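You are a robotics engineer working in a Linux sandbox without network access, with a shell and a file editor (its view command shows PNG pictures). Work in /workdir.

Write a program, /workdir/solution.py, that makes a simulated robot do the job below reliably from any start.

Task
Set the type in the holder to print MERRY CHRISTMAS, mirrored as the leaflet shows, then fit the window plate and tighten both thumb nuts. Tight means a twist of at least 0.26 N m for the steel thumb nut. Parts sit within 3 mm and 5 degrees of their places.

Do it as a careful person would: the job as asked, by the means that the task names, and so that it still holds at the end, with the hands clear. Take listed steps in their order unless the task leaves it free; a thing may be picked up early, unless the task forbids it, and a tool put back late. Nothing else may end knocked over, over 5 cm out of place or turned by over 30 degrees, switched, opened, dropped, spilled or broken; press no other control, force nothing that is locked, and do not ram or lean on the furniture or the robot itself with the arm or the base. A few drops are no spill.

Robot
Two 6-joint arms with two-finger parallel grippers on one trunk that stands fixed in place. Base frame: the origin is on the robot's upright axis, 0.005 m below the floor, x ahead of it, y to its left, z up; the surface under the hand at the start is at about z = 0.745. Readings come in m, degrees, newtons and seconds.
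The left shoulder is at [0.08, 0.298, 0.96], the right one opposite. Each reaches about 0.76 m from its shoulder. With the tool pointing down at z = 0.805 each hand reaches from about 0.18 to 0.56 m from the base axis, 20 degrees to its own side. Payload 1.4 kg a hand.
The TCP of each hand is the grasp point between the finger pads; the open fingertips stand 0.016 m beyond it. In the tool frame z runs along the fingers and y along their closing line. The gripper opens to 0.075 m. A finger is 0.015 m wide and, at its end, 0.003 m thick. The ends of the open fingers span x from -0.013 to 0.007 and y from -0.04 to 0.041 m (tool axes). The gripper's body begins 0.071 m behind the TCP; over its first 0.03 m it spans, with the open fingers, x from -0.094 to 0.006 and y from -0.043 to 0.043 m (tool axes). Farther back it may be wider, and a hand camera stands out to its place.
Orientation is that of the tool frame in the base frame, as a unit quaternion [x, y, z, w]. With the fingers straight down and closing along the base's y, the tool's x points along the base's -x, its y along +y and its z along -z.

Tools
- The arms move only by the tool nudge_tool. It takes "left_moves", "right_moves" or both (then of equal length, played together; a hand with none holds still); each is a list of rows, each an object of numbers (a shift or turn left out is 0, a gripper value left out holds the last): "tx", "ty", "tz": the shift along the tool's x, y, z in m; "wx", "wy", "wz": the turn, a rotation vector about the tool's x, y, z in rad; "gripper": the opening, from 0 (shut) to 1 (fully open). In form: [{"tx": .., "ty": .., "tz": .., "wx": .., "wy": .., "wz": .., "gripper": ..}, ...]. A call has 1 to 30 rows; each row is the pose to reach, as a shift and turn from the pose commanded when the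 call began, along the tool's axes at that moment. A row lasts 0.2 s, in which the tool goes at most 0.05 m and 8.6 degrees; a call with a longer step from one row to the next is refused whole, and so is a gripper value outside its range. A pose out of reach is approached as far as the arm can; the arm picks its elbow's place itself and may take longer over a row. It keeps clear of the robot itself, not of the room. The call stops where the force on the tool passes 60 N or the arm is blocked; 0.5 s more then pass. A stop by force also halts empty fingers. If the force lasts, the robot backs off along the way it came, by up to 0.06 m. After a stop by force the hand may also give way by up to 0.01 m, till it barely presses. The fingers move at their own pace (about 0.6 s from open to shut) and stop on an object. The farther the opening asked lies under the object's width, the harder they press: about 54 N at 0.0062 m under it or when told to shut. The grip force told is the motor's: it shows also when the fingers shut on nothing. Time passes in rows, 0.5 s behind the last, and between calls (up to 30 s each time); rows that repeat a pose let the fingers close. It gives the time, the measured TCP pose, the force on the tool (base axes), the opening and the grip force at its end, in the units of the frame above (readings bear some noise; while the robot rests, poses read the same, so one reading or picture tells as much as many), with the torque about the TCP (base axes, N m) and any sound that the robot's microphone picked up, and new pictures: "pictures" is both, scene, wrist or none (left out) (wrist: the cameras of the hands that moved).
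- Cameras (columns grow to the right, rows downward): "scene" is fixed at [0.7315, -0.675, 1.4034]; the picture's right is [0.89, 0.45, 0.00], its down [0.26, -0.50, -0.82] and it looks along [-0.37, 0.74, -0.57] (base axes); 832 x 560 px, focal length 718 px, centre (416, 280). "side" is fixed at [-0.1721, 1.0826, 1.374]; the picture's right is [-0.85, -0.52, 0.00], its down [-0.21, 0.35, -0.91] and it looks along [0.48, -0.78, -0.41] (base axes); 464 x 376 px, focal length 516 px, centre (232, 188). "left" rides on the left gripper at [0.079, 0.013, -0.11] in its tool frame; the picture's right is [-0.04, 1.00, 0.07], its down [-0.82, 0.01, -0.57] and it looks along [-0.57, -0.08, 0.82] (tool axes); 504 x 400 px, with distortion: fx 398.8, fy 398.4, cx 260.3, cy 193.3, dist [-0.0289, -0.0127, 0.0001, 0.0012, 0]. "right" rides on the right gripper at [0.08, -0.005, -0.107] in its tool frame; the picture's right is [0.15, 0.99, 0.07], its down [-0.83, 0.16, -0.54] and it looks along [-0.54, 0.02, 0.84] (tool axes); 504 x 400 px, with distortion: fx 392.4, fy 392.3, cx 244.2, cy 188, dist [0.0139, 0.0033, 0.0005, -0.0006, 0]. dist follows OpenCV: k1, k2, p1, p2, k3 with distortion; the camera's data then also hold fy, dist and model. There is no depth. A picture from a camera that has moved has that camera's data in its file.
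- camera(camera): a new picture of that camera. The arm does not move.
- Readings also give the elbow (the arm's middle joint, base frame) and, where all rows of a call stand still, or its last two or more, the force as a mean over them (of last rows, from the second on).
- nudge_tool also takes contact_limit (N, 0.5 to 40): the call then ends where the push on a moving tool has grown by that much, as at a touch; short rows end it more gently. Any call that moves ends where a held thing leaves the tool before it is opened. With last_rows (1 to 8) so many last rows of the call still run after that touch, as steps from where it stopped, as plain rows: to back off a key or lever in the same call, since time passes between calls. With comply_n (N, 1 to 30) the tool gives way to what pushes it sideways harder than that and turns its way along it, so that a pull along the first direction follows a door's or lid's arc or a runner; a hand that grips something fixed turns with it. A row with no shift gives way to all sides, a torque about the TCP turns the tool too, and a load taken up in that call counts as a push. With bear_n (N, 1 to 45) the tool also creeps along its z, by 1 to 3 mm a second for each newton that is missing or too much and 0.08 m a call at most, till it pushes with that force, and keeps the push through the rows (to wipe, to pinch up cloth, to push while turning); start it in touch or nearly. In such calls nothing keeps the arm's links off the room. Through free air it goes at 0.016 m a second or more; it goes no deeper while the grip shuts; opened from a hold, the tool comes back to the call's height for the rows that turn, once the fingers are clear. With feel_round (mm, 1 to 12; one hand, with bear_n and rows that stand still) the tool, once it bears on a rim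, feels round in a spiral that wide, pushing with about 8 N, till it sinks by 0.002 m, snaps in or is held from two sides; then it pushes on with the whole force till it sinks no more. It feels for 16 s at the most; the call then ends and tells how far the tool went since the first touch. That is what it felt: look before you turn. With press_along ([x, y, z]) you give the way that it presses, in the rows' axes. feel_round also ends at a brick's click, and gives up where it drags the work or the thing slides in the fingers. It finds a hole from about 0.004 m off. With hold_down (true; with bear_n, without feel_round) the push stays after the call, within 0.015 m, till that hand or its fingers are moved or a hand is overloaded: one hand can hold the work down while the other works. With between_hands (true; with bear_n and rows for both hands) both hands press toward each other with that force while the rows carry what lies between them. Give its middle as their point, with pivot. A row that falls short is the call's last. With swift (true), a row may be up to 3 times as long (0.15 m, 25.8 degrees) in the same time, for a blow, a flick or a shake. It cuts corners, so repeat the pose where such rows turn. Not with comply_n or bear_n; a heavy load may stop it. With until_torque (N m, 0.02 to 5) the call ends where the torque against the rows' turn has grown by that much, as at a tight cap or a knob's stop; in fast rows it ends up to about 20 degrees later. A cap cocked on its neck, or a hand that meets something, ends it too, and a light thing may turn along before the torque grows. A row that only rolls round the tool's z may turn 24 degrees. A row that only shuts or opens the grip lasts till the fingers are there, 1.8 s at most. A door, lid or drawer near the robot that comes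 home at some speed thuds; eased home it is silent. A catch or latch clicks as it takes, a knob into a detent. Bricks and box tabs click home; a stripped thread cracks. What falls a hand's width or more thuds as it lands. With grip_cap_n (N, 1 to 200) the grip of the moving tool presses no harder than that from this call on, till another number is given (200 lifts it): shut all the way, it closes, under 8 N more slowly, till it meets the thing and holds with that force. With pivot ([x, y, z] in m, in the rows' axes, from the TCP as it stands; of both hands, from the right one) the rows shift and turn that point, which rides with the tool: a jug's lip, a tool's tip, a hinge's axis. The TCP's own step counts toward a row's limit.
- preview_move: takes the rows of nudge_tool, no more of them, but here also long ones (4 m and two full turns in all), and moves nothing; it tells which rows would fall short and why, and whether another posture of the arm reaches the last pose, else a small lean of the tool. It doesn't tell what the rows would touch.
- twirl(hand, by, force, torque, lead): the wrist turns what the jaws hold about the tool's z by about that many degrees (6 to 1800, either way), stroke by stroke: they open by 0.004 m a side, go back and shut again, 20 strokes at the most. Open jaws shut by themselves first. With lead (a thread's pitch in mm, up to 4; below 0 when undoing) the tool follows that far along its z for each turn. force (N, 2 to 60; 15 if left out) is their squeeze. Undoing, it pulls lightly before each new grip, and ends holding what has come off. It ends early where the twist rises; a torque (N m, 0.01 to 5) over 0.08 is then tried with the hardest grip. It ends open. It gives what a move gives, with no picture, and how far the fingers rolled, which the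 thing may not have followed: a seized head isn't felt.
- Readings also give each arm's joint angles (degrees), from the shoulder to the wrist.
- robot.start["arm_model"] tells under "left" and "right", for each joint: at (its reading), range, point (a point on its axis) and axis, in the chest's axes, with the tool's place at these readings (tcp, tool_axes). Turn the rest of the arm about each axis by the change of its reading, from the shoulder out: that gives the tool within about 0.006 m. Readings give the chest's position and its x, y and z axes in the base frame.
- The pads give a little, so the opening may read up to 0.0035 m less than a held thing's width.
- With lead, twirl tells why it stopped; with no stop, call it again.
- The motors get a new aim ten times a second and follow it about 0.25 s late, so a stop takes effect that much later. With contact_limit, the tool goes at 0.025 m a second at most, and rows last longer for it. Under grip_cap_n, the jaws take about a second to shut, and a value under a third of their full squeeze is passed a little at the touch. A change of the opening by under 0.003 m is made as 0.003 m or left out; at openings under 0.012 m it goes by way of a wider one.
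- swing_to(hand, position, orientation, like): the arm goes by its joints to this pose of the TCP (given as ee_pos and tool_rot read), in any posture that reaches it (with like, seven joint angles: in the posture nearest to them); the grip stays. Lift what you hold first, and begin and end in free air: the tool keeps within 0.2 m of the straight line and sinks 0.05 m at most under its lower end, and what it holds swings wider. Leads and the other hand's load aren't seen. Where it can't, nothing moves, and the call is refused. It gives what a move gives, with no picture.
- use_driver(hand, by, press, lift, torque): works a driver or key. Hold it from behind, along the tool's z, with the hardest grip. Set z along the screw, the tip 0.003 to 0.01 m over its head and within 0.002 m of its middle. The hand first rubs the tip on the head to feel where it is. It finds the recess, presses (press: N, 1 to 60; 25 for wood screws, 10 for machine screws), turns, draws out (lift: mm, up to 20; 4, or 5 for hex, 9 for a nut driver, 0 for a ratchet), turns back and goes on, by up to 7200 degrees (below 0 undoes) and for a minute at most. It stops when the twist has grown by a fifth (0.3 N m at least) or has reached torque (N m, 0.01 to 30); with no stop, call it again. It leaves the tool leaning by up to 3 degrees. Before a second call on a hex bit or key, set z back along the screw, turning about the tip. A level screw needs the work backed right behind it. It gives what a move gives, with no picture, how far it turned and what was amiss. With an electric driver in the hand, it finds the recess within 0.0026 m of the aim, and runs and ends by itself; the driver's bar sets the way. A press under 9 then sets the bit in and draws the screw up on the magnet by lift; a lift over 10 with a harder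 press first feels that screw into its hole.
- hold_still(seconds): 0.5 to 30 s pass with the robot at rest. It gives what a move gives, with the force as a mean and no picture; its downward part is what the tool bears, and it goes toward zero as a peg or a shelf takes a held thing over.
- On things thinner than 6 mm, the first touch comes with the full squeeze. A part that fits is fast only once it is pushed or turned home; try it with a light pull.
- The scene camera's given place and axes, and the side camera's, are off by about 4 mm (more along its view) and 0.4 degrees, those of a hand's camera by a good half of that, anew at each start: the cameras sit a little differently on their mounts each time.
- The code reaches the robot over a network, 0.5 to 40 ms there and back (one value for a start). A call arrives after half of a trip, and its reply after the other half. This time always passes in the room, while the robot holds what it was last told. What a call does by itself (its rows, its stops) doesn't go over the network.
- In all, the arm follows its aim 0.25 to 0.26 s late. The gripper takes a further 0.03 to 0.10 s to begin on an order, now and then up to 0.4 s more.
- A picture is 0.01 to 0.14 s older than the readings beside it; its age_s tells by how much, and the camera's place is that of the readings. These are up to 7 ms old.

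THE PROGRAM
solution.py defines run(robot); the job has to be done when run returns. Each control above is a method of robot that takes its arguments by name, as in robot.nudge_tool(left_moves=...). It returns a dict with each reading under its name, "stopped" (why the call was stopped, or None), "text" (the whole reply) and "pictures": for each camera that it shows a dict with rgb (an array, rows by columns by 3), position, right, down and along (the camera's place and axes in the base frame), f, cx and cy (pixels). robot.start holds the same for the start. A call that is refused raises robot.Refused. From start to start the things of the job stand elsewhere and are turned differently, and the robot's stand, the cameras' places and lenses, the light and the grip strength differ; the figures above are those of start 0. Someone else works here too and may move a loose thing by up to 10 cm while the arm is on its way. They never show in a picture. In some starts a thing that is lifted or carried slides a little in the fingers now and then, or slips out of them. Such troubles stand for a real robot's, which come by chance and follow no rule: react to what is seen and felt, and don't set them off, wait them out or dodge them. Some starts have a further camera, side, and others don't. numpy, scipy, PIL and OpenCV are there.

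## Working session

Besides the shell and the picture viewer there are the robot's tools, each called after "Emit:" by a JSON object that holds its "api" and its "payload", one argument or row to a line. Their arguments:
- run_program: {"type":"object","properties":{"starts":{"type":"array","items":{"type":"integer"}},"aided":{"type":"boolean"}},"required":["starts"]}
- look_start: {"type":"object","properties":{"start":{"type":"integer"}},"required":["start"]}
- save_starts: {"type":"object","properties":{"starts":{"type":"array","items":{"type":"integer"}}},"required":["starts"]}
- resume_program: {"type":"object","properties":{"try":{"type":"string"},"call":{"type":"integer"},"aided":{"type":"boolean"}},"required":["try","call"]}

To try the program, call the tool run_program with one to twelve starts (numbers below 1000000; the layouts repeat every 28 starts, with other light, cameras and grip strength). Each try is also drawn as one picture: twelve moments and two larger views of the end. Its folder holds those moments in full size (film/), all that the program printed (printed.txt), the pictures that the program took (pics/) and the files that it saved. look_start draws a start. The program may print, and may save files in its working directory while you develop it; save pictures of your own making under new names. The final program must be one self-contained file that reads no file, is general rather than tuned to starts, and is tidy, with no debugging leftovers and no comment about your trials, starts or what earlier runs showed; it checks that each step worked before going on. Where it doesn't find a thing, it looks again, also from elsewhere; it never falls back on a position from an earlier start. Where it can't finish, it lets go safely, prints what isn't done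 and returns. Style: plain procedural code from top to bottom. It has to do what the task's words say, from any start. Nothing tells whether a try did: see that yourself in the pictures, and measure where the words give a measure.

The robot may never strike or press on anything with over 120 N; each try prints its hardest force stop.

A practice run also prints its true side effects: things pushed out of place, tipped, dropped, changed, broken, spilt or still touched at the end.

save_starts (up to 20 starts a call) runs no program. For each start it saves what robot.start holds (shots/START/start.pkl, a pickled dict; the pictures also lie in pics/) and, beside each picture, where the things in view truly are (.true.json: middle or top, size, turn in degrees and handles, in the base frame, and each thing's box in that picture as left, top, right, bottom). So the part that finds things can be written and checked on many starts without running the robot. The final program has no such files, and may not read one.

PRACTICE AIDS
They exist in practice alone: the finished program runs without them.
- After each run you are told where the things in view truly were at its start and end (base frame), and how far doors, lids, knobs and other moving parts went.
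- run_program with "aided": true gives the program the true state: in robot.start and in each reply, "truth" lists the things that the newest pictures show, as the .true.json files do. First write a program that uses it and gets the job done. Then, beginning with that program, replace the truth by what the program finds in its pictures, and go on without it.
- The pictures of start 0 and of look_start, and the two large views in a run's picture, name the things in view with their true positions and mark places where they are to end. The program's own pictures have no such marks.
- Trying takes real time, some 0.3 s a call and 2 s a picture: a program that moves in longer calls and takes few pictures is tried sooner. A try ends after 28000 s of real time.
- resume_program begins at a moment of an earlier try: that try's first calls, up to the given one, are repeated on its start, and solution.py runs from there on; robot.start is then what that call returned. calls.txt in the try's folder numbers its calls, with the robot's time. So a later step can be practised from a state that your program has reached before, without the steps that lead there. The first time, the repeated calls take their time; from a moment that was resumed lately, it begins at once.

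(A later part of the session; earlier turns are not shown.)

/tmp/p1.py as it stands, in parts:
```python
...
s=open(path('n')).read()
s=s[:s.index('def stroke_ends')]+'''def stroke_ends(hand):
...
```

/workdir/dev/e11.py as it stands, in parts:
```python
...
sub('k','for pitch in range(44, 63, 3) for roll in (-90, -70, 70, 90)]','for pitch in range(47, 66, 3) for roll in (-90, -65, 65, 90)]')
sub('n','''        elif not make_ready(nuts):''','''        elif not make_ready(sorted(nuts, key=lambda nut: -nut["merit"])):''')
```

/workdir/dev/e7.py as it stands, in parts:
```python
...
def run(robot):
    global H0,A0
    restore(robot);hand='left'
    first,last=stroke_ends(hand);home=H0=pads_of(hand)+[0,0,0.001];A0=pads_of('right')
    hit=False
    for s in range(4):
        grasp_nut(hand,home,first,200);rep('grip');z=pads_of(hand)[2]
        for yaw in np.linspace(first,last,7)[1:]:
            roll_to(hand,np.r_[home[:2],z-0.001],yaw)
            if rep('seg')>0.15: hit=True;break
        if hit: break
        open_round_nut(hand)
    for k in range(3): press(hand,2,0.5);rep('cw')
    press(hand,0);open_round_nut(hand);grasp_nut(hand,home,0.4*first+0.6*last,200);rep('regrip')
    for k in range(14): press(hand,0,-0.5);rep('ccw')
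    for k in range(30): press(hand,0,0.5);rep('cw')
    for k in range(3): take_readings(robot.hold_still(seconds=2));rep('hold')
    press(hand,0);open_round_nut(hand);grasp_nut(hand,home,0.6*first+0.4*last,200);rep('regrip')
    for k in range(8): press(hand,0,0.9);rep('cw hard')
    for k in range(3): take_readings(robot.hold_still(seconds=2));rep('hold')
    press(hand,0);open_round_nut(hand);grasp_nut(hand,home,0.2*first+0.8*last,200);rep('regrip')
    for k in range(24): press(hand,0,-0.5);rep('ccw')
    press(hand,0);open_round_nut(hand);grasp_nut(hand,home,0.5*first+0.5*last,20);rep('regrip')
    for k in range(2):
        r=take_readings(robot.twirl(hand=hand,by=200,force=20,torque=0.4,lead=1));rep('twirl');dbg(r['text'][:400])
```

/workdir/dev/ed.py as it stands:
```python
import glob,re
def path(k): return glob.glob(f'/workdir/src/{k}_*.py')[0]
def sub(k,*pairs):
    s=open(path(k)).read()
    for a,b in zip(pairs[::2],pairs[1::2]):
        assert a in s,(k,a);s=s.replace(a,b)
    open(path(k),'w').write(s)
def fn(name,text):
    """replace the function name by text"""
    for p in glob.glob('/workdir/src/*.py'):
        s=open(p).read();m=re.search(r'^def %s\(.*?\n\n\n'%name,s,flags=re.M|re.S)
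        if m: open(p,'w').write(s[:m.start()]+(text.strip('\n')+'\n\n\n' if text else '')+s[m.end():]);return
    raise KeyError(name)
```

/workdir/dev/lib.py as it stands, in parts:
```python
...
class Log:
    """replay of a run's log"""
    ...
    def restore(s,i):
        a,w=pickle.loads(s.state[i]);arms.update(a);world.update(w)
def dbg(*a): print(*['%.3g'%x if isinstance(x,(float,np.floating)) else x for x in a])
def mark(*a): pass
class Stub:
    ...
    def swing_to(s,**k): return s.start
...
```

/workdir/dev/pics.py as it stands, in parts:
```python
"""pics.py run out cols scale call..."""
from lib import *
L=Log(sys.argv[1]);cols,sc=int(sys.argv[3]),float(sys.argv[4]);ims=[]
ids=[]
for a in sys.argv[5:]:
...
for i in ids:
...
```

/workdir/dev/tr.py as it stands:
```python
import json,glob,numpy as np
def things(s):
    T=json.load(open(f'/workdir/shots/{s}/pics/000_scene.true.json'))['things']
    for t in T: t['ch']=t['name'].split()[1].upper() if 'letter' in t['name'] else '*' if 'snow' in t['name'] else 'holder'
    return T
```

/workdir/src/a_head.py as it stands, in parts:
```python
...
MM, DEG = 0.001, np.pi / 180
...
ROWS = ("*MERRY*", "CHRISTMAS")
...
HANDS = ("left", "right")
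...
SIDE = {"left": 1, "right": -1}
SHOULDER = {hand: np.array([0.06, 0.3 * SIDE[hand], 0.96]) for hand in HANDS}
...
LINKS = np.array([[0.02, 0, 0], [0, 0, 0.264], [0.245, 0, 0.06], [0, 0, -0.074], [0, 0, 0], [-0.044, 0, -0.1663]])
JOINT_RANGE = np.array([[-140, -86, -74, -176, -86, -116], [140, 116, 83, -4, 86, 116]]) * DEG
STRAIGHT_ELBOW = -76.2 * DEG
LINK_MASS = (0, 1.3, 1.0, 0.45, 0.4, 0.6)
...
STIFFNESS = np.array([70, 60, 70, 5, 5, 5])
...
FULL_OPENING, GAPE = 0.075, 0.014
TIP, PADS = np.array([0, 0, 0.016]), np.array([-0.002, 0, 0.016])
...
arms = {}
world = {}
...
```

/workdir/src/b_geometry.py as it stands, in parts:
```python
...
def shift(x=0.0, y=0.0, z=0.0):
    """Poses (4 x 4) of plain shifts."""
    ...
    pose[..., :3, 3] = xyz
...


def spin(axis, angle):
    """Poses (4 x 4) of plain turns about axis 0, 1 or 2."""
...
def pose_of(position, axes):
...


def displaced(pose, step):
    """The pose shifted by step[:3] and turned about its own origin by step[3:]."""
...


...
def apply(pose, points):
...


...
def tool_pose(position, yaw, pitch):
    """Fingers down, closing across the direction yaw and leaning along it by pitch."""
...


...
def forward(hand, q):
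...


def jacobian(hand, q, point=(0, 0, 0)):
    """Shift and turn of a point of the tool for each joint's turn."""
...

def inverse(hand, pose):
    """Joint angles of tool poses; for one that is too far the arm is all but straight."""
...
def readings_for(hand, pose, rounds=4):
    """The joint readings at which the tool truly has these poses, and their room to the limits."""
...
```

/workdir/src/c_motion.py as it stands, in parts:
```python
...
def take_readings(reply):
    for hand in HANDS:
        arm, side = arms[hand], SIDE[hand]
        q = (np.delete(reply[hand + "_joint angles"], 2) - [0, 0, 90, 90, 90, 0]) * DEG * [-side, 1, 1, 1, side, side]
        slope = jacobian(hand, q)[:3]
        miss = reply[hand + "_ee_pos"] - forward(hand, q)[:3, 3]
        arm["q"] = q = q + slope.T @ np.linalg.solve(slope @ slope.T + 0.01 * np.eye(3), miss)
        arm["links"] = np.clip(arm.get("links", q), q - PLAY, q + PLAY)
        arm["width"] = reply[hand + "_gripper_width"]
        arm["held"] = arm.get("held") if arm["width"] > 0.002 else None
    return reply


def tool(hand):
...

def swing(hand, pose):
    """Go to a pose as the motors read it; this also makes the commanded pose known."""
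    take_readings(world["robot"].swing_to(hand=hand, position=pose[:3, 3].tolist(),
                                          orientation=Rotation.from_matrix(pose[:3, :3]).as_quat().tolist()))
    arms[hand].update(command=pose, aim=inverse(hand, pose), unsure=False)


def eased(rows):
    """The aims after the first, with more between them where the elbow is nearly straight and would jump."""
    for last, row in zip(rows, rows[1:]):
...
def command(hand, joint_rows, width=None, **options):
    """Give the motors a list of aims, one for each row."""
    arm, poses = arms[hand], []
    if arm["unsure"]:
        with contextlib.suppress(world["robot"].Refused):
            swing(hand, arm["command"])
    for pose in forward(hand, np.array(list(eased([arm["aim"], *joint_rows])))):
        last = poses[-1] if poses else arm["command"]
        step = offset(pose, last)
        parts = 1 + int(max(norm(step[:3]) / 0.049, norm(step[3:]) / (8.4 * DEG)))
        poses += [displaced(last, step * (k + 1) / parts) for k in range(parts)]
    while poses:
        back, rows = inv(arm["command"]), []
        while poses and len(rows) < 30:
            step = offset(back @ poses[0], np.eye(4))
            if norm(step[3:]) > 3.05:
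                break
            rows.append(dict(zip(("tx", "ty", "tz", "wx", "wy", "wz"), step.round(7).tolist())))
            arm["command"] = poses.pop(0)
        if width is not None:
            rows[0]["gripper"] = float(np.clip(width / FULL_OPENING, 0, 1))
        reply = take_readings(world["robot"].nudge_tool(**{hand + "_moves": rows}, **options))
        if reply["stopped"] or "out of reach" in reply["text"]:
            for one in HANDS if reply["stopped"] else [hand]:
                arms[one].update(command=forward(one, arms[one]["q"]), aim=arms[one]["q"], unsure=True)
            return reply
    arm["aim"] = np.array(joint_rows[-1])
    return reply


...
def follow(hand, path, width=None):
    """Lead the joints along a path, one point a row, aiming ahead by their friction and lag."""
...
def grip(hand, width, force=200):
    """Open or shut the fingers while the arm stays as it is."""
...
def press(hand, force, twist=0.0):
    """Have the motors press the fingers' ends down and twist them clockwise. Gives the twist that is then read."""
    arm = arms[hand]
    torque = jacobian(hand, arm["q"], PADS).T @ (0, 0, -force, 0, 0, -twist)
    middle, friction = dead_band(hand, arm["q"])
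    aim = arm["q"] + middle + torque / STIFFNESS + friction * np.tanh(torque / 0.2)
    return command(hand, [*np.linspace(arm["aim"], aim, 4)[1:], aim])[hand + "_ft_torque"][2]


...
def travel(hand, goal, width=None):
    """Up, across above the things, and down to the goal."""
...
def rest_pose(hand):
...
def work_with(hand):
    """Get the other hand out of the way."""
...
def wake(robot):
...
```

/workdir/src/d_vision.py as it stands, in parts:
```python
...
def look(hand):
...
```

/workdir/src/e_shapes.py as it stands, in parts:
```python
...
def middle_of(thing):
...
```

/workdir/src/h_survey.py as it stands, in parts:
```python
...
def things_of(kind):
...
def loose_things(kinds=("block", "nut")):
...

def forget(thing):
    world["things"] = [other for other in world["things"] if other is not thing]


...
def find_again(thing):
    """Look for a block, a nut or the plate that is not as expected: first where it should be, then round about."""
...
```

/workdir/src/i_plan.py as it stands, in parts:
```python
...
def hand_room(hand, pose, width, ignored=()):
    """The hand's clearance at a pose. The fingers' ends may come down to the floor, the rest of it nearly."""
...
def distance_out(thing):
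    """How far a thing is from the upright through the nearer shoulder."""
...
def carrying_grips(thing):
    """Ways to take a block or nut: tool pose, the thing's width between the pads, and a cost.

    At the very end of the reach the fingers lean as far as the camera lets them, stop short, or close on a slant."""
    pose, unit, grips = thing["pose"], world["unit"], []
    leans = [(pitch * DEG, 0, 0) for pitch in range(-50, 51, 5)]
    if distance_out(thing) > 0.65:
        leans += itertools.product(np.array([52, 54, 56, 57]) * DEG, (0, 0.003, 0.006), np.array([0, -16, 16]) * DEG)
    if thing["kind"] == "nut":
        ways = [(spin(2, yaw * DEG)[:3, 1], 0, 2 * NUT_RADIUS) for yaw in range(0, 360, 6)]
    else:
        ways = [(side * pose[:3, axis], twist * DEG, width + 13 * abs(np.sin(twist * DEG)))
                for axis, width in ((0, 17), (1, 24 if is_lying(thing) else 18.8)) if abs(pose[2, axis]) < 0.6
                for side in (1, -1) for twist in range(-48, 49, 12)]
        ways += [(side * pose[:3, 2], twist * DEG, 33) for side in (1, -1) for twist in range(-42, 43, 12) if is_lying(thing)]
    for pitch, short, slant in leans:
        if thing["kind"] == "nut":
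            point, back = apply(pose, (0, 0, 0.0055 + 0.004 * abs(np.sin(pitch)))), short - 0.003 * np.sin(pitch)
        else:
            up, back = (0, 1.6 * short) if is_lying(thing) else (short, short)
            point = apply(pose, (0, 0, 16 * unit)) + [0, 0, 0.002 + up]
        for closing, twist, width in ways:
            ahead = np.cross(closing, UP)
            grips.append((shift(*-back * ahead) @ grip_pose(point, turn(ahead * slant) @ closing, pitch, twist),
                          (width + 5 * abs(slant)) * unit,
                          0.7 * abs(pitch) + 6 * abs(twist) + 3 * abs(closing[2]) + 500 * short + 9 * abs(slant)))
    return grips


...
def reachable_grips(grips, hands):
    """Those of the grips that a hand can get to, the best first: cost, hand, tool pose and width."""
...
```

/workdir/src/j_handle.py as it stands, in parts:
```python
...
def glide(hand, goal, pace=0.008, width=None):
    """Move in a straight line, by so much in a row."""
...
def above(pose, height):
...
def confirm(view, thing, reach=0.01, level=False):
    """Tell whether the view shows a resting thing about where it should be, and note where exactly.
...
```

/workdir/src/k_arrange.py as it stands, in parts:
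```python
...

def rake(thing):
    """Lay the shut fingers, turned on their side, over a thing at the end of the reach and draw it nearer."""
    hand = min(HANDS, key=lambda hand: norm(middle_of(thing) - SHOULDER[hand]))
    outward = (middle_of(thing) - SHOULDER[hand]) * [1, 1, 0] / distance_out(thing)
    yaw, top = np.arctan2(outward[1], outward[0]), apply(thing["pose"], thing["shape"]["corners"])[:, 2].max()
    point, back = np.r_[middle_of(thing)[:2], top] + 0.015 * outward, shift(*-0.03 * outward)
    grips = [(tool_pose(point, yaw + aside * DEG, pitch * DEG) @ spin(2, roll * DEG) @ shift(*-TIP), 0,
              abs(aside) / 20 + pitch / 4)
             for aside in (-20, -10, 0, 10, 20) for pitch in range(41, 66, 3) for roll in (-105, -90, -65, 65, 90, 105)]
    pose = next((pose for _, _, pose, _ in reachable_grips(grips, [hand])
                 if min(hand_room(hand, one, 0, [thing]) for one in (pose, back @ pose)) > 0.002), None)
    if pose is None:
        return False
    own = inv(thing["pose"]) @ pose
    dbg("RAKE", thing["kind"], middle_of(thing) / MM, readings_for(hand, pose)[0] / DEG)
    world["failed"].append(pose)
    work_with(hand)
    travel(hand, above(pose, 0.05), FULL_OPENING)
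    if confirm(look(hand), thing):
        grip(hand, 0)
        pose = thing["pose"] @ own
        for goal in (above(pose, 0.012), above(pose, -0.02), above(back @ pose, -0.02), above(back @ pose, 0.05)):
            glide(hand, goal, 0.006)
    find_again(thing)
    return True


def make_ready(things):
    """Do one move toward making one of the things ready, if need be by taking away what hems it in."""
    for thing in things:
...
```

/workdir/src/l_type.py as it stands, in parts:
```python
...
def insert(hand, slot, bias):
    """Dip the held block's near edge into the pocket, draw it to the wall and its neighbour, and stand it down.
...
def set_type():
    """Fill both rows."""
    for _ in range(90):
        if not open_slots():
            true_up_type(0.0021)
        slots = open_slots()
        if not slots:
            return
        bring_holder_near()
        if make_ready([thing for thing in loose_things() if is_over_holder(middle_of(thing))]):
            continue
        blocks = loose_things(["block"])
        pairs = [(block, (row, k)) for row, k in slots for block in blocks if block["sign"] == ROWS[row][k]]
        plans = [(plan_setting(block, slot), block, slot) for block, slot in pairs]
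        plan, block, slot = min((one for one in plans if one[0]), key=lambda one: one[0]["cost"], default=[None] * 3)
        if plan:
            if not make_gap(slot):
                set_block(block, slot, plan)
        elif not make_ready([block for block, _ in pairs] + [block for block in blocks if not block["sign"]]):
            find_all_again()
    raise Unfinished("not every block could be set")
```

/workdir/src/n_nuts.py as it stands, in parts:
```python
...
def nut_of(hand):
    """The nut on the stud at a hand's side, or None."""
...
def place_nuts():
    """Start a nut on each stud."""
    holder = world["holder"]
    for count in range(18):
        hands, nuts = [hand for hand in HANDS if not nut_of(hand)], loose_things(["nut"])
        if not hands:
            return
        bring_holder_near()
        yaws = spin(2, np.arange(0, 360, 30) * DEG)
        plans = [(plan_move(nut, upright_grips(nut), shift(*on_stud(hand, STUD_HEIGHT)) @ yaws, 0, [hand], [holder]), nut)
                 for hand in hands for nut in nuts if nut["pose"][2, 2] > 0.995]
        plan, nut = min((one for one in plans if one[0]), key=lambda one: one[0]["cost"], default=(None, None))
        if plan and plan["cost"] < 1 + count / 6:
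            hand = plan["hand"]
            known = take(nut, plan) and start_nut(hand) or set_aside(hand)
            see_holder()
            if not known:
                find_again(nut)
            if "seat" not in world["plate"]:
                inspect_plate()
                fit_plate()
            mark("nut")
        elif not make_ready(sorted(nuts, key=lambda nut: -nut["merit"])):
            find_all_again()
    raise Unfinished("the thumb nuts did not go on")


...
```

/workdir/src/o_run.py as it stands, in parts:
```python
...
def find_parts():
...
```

```bash
cd /workdir/dev; cat > k11.py <<'E'
from lib import *
L=Log(sys.argv[1]);L.restore(min(L.state));h=sys.argv[2];cmd=None;R=[tuple(map(int,a.split('-'))) for a in sys.argv[3:]]
for i,(n,k,r) in enumerate(L.calls):
    show=any(a<=i<=b for a,b in R)
    if isinstance(r,str):
        if show: print(i,n,r[:100])
        continue
    if n=='swing_to' and k['hand']==h:
        cmd=pose_of(k['position'],Rotation.from_quat(k['orientation']).as_matrix());take_readings(r)
        if show: print(i,'swing',(arms[h]['q']/DEG).round(1))
    if n=='nudge_tool' and h+'_moves' in k:
        P=[cmd@displaced(np.eye(4),np.array([row[c] for c in ("tx","ty","tz","wx","wy","wz")])) for row in k[h+'_moves']];cmd=P[-1];take_readings(r)
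        if show:
            A=np.array([inverse(h,p) for p in P])/DEG
            print(i,len(P),'q3min',A[:,2].min().round(1),A[-1].round(1),'got',(arms[h]['q']/DEG).round(1),(r['stopped'] or '')[-20:])
E
python k11.py 032_start46 right 175-183; python k11.py 032_start49 right 182-193; python pics.py 032_start46 /tmp/a.png 4 0.62 177 178-184; python pics.py 032_start49 /tmp/b.png 4 0.62 185 177-182;python -c "
import cv2,numpy as np
ims=[cv2.imread('/tmp/%s.png'%n) for n in 'ab'];cv2.imwrite('/tmp/d.png',np.vstack([i[:248] for i in ims]))"
```

```text
175 25 q3min -60.8 [ 12.9  77.2 -55.8 -73.1 -28.5 -19.5] got [ 13.1  77.5 -54.6 -73.8 -28.8 -20. ] 
177 19 q3min -60.4 [ 11.4  71.9 -57.  -55.7  -2.9  36.4] got [ 11.5  72.6 -56.9 -55.9  -2.2  37. ] 
179 19 q3min -55.8 [ 12.7  57.4 -33.1 -54.9  -2.9 109.9] got [ 12.8  58.  -33.1 -54.5  -2.9 110.6] 
181 28 q3min -34.7 [  3.9  56.5 -34.7 -52.5   2.2 -51.6] got [  4.3  54.7 -33.3 -53.3   1.4 -49.4] 
182 13 q3min -36.5 [   1.3   58.   -34.4  -54.1    2.7 -105.2] got [   1.3   58.4  -34.3  -54.     2.7 -105.9] 
182 28 q3min -55.7 [ 12.5  74.9 -55.7 -79.9   9.9  64.7] got [ 12.3  73.6 -55.1 -78.1   9.1  62.3] 
183 11 q3min -58.2 [ 13.4  82.3 -57.1 -88.1   9.6  93.9] got [ 13.4  83.4 -57.6 -87.4   9.8  94.7] 
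185 3 q3min -57.1 [ 13.4  82.3 -57.1 -88.1   9.6  93.9] got [ 13.4  83.4 -57.6 -87.4   9.8  94.6] 
186 30 q3min -74.0 [ 14.2  95.1 -74.  -69.5   7.5  92.5] got [ 13.8  93.3 -70.5 -73.8   8.   93.6] 
187 28 q3min -74.0 [ 13.5  95.7 -74.  -69.3   8.2  92.9] got [ 13.5  95.8 -76.7 -69.4   7.6  93.3] 
188 30 q3min -74.0 [ 13.3 100.9 -73.8 -69.9   8.9  92.3] got [ 13.4  98.4 -77.8 -74.2   7.7  94.2] 
189 20 q3min -74.0 [ 13.5  99.1 -74.  -72.7   8.2  92.9] got [ 13.5  99.5 -78.6 -76.4   7.9  93.4] 
190 30 q3min -74.0 [ 12.8  93.7 -71.1 -82.5   9.1  93.1] got [ 13.1  98.8 -77.3 -78.3   8.7  93.4] 
191 28 q3min -70.8 [ 13.1  85.7 -53.3 -88.    8.6  93. ] got [ 13.1 100.8 -87.7 -69.5   8.9  93. ] 
192 30 q3min -64.0 [ 13.3  90.6 -64.  -82.9   8.7  93.5] got [ 13.2 100.8 -87.3 -69.9   8.9  93.1] 
193 30 q3min -74.0 [ 13.5  94.6 -73.3 -78.6   8.8  93.9] got [ 13.3  99.1 -78.9 -75.7   9.   93.1] 
```

View /tmp/d.png

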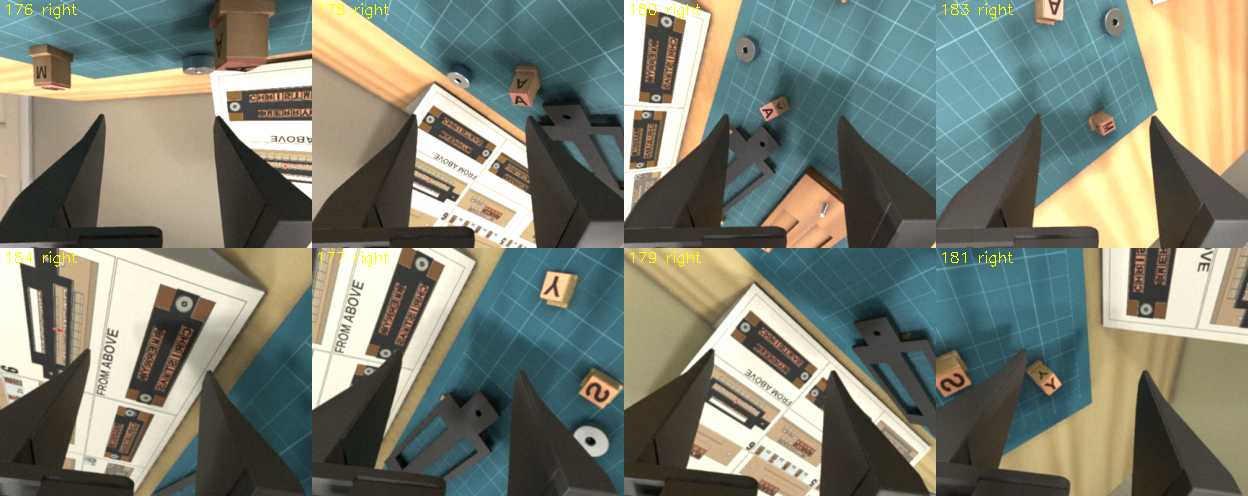

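```bash
cd /workdir/dev; python - <<'E'
from lib import *
import re
for f in sorted(glob.glob('/workdir/runs/0[23]*/dbg.txt')):
    ids=[int(l[1:].split(']')[0]) for l in open(f) if 'STOPPED' in l and 'left the tool' in l]
    if ids and os.path.exists(f[:-7]+'log.pkl') and f.split('/')[-2]>'026':
        L=Log(f.split('/')[-2])
        for i in ids[:3]:
            h='left' if 'left_moves' in L.calls[i-1][1] else 'right';print(L.run,i,[round(L.calls[j][2].get(h+'_gripper_width',-1)*1000,1) for j in range(i-2,i+2) if not isinstance(L.calls[j][2],str)],end='; ')
E
cat > e14.py <<'E'
from ed import *
fn('swing','''
def swing(hand, pose):
    """Go to a pose as the motors read it, with the elbow up; this also makes the commanded pose known."""
    aim = inverse(hand, pose)
    take_readings(world["robot"].swing_to(hand=hand, position=pose[:3, 3].tolist(),
                                          orientation=Rotation.from_matrix(pose[:3, :3]).as_quat().tolist(),
                                          like=np.insert(aim / DEG * JOINT_SIGNS[hand] + JOINT_ZEROS, 2, 0).tolist()))
    arms[hand].update(command=pose, aim=aim, unsure=False)
''')
sub('c','''        arm, side = arms[hand], SIDE[hand]
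        q = (np.delete(reply[hand + "_joint angles"], 2) - [0, 0, 90, 90, 90, 0]) * DEG * [-side, 1, 1, 1, side, side]
''','''        arm = arms[hand]
        q = (np.delete(reply[hand + "_joint angles"], 2) - JOINT_ZEROS) * DEG * JOINT_SIGNS[hand]
''','''        if reply["stopped"] or "out of reach" in reply["text"]:
            for one in HANDS if reply["stopped"] else [hand]:
                arms[one].update(command=forward(one, arms[one]["q"]), aim=arms[one]["q"], unsure=True)
            return reply
''','''        if reply["stopped"] or "out of reach" in reply["text"] or arm["q"][2] < STRAIGHT_ELBOW:
            arm["held"] = None if "left the tool" in str(reply["stopped"]) else arm["held"]
            for one in HANDS if reply["stopped"] else [hand]:
                q = arms[one]["q"] + max(-68 * DEG - arms[one]["q"][2], 0) * np.array([0, -0.55, 1, -0.45, 0, 0])
                arms[one].update(command=forward(one, q), aim=q, unsure=True)
            return reply
''')
sub('a','''[-140, -86, -74,''','''[-140, -86, -71,''','''STRAIGHT_ELBOW =''','''JOINT_ZEROS = np.array([0, 0, 90, 90, 90, 0])
JOINT_SIGNS = {hand: np.array([-side, 1, 1, 1, side, side]) for hand, side in SIDE.items()}
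STRAIGHT_ELBOW =''')
sub('i','''        leans += itertools.product(np.array([52, 54, 56, 57]) * DEG, (0, 0.003, 0.006), np.array([0, -16, 16]) * DEG)
''','''        shorts, slants = ((0, 0.003, 0.006), (0, -16 * DEG, 16 * DEG)) if thing["kind"] == "block" else ([0], [0])
        leans += itertools.product(np.array([52, 54, 56, 57]) * DEG, shorts, slants)
''','''short - 0.003 * np.sin(pitch)''','''-0.003 * np.sin(pitch)''')
fn('rake','''
def rake(thing):
    """Lay the shut fingers, turned on their side, over a thing at the end of the reach and draw it nearer."""
    hand = min(HANDS, key=lambda hand: norm(middle_of(thing) - SHOULDER[hand]))
    outward = (middle_of(thing) - SHOULDER[hand]) * [1, 1, 0] / distance_out(thing)
    yaw, top = np.arctan2(outward[1], outward[0]), apply(thing["pose"], thing["shape"]["corners"])[:, 2].max()
    point, back = np.r_[middle_of(thing)[:2], top] + 0.018 * outward, shift(*-0.035 * outward)
    grips = [(tool_pose(point, yaw + aside * DEG, pitch * DEG) @ spin(2, roll * DEG) @ shift(*-TIP), 0,
              abs(aside) / 20 + pitch / 8)
             for aside in (-20, -10, 0, 10, 20) for pitch in range(41, 68, 2) for roll in (-100, -85, -65, 65, 85, 100)]
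    pose = next((pose for _, _, pose, _ in reachable_grips(grips, [hand]) if readings_for(hand, pose)[1] > 8 * DEG
                 and min(hand_room(hand, one, 0, [thing]) for one in (pose, back @ pose)) > 0.002), None)
    if pose is None:
        return False
    own = inv(thing["pose"]) @ pose
    dbg("RAKE", thing["kind"], middle_of(thing) / MM, readings_for(hand, pose)[0] / DEG)
    world["failed"].append(pose)
    work_with(hand)
    travel(hand, above(pose, 0.05), FULL_OPENING)
    if confirm(look(hand), thing):
        grip(hand, 0)
        glide(hand, thing["pose"] @ own, 0.006)
        path = readings_for(hand, np.linspace(tool(hand), back @ tool(hand), 8))[0]
        load = -4 * jacobian(hand, path[0], TIP)[2] / STIFFNESS
        follow(hand, np.vstack([np.linspace(path[0], path[0] + load, 5), path + load]))
        glide(hand, above(tool(hand), 0.05))
    find_again(thing)
    return True
''')
sub('l','''        blocks = loose_things(["block"])
''','''        blocks = likeliest("block")
''')
sub('n','''if not nut_of(hand)], loose_things(["nut"])''','''if not nut_of(hand)], likeliest("nut")''','''make_ready(sorted(nuts, key=lambda nut: -nut["merit"]))''','make_ready(nuts)','range(18)','range(24)')
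sub('h','''def forget(''','''def likeliest(kind):
    return sorted(loose_things([kind]), key=lambda thing: -thing["merit"])


def forget(''')
E
python e14.py; cat > r3.py <<'E'
def run(robot):
    wake(robot)
    if round(robot.start['truth'][0]['middle'][0],2)==0.54 if 'middle' in robot.start['truth'][0] else round(robot.start['truth'][0]['centre'][0],2)==0.54:
        h='right';q=np.array([-20,60,-66,-60,0,0])*DEG;p=forward(h,q)
        take_readings(robot.swing_to(hand=h,position=p[:3,3].tolist(),orientation=Rotation.from_matrix(p[:3,:3]).as_quat().tolist(),like=[-20,70,0,3.6,40,90,0]));arms[h].update(command=p,aim=q)
        print(arms[h]['q']/DEG);travel(h,rest_pose(h));print(arms[h]['q']/DEG);travel(h,rest_pose(h));print(arms[h]['q']/DEG)
    find_parts();mark('found')
    rad=distance_out
    hard=lambda:sorted([t for t in likeliest('block')[:16]+likeliest('nut')[:2] if rad(t)>0.64],key=lambda t:(t['kind'],-rad(t)))
    say=lambda:' '.join('%s r%.0f t%.0f;'%(t['sign'] or t['kind'],rad(t)/MM,np.arccos(min(t['pose'][2,2],1))/DEG) for t in hard())
    print(len(things_of('block')),len(things_of('nut')),say());n=0
    while hard() and n<16 and make_ready(hard()): n+=1
    got=sorted(t['sign'] or '?' for t in things_of('block'))
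    print(n,'moves, left:',say(),'ALL' if got==sorted(''.join(ROWS)) else ''.join(got),len(things_of('nut')),'failed',len(world['failed']))
E
python - <<'E'
from lib import *
L=Log('032_start49');print();print(str(L.start.get('truth'))[:300])
E
```

```text
027_start9 25 [21.3, 0.0, 0.0, 0.0]; 029_start17 785 [31.9, 0.0, 0.0, 75.0]; 030_start6 175 [15.2, 0.0, 0.0, 74.8]; 032_start18 188 [24.6, 4.5, 0.0, 0.0]; 
None
```

```bash
cd /workdir && ls dev src && wc -l src/* && cat dev/r3.py && cat dev/build.py
```

```text
dev:
G0.pkl
G18.pkl
G2.pkl
G21.pkl
G24.pkl
G7.pkl
O0.pkl
O15.pkl
O2.pkl
O21.pkl
O24.pkl
O5.pkl
P0.pkl
P18.pkl
P2.pkl
P21.pkl
P24.pkl
P7.pkl
b1.py
b2.py
b3.py
b4.py
b5.py
body.pkl
build.py
e1.py
e10.py
e11.py
e12.py
e13.py
e14.py
e2.py
e3.py
e4.py
e5.py
e6.py
e7.py
e8.py
e9.py
ed.py
f1.py
f2.py
f3.py
f4.py
f5.py
f6.py
f7.py
f8.py
f9.py
fr.py
g.sh
g1.py
g10.py
g11.py
g12.py
g13.py
g14.py
g15.py
g16.py
g2.py
g3.py
g4.py
g5.py
g6.py
g7.py
g8.py
g9.py
glyphs.pkl
gridfit.py
h1.py
h2.py
h3.py
h4.py
jt.py
k1.py
k10.py
k11.py
k2.py
k3.py
k4.py
k5.py
k6.py
k7.py
k8.py
k9.py
kin.py
lib.py
logwrap.py
m1.py
mock.py
mont.py
names.py
pics.py
plot.py
r1.py
r2.py
r3.py
s.sh
show.sh
t1.py
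t2.py
t3.py
t4.py
t5.py
t6.py
t7.py
t8.py
t9.py
tr.py

src:
a_head.py
b_geometry.py
c_motion.py
d_vision.py
e_shapes.py
f_calibrate.py
g_recognise.py
h_survey.py
i_plan.py
j_handle.py
k_arrange.py
l_type.py
m_plate.py
n_nuts.py
o_run.py
    58 src/a_head.py
   150 src/b_geometry.py
   249 src/c_motion.py
   217 src/d_vision.py
   136 src/e_shapes.py
   133 src/f_calibrate.py
   298 src/g_recognise.py
   154 src/h_survey.py
   175 src/i_plan.py
   191 src/j_handle.py
   184 src/k_arrange.py
   213 src/l_type.py
   151 src/m_plate.py
   249 src/n_nuts.py
    37 src/o_run.py
  2595 total
def run(robot):
    wake(robot)
    if round(robot.start['truth'][0]['middle'][0],2)==0.54 if 'middle' in robot.start['truth'][0] else round(robot.start['truth'][0]['centre'][0],2)==0.54:
        h='right';q=np.array([-20,60,-66,-60,0,0])*DEG;p=forward(h,q)
        take_readings(robot.swing_to(hand=h,position=p[:3,3].tolist(),orientation=Rotation.from_matrix(p[:3,:3]).as_quat().tolist(),like=[-20,70,0,3.6,40,90,0]));arms[h].update(command=p,aim=q)
        print(arms[h]['q']/DEG);travel(h,rest_pose(h));print(arms[h]['q']/DEG);travel(h,rest_pose(h));print(arms[h]['q']/DEG)
    find_parts();mark('found')
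    rad=distance_out
    hard=lambda:sorted([t for t in likeliest('block')[:16]+likeliest('nut')[:2] if rad(t)>0.64],key=lambda t:(t['kind'],-rad(t)))
    say=lambda:' '.join('%s r%.0f t%.0f;'%(t['sign'] or t['kind'],rad(t)/MM,np.arccos(min(t['pose'][2,2],1))/DEG) for t in hard())
    print(len(things_of('block')),len(things_of('nut')),say());n=0
    while hard() and n<16 and make_ready(hard()): n+=1
    got=sorted(t['sign'] or '?' for t in things_of('block'))
    print(n,'moves, left:',say(),'ALL' if got==sorted(''.join(ROWS)) else ''.join(got),len(things_of('nut')),'failed',len(world['failed']))
"""build.py [final] [extra.py] [state=RUN:CALL ...]"""
import sys,glob,re,pickle,base64,zlib
s=''.join(open(f).read() for f in sorted(glob.glob('/workdir/src/*.py')))
if 'final' in sys.argv:
    s=re.sub(r'^ *(dbg|mark)\(.*\n','',s,flags=re.M).rstrip()+'\n'
else:
    S={}
    for a in sys.argv[1:]:
        if a.startswith('state='):
            r,c=a[6:].split(':');S[a[6:]]=base64.b64encode(zlib.compress(pickle.load(open(f'/workdir/runs/{r}/log.pkl','rb'))[2][int(c)]))
        else: s+=open(a).read()
    if S: s+=f'''
def restore(robot):
    import pickle,base64,zlib
    S={{k:pickle.loads(zlib.decompress(base64.b64decode(v))) for k,v in {S!r}.items()}}
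    r=robot.hold_still(seconds=0.5)
    k=min(S,key=lambda k:sum(norm(forward(h,S[k][0][h]['q'])[:3,3]-r[h+'_ee_pos']) for h in HANDS))
    a,w=S[k];arms.update(a);world.update(w);world['robot']=robot;take_readings(r);return k
'''
    s+=open('/workdir/dev/logwrap.py').read()
compile(s,'solution.py','exec');open('/workdir/solution.py','w').write(s);print(len(s.splitlines()),'lines')
```

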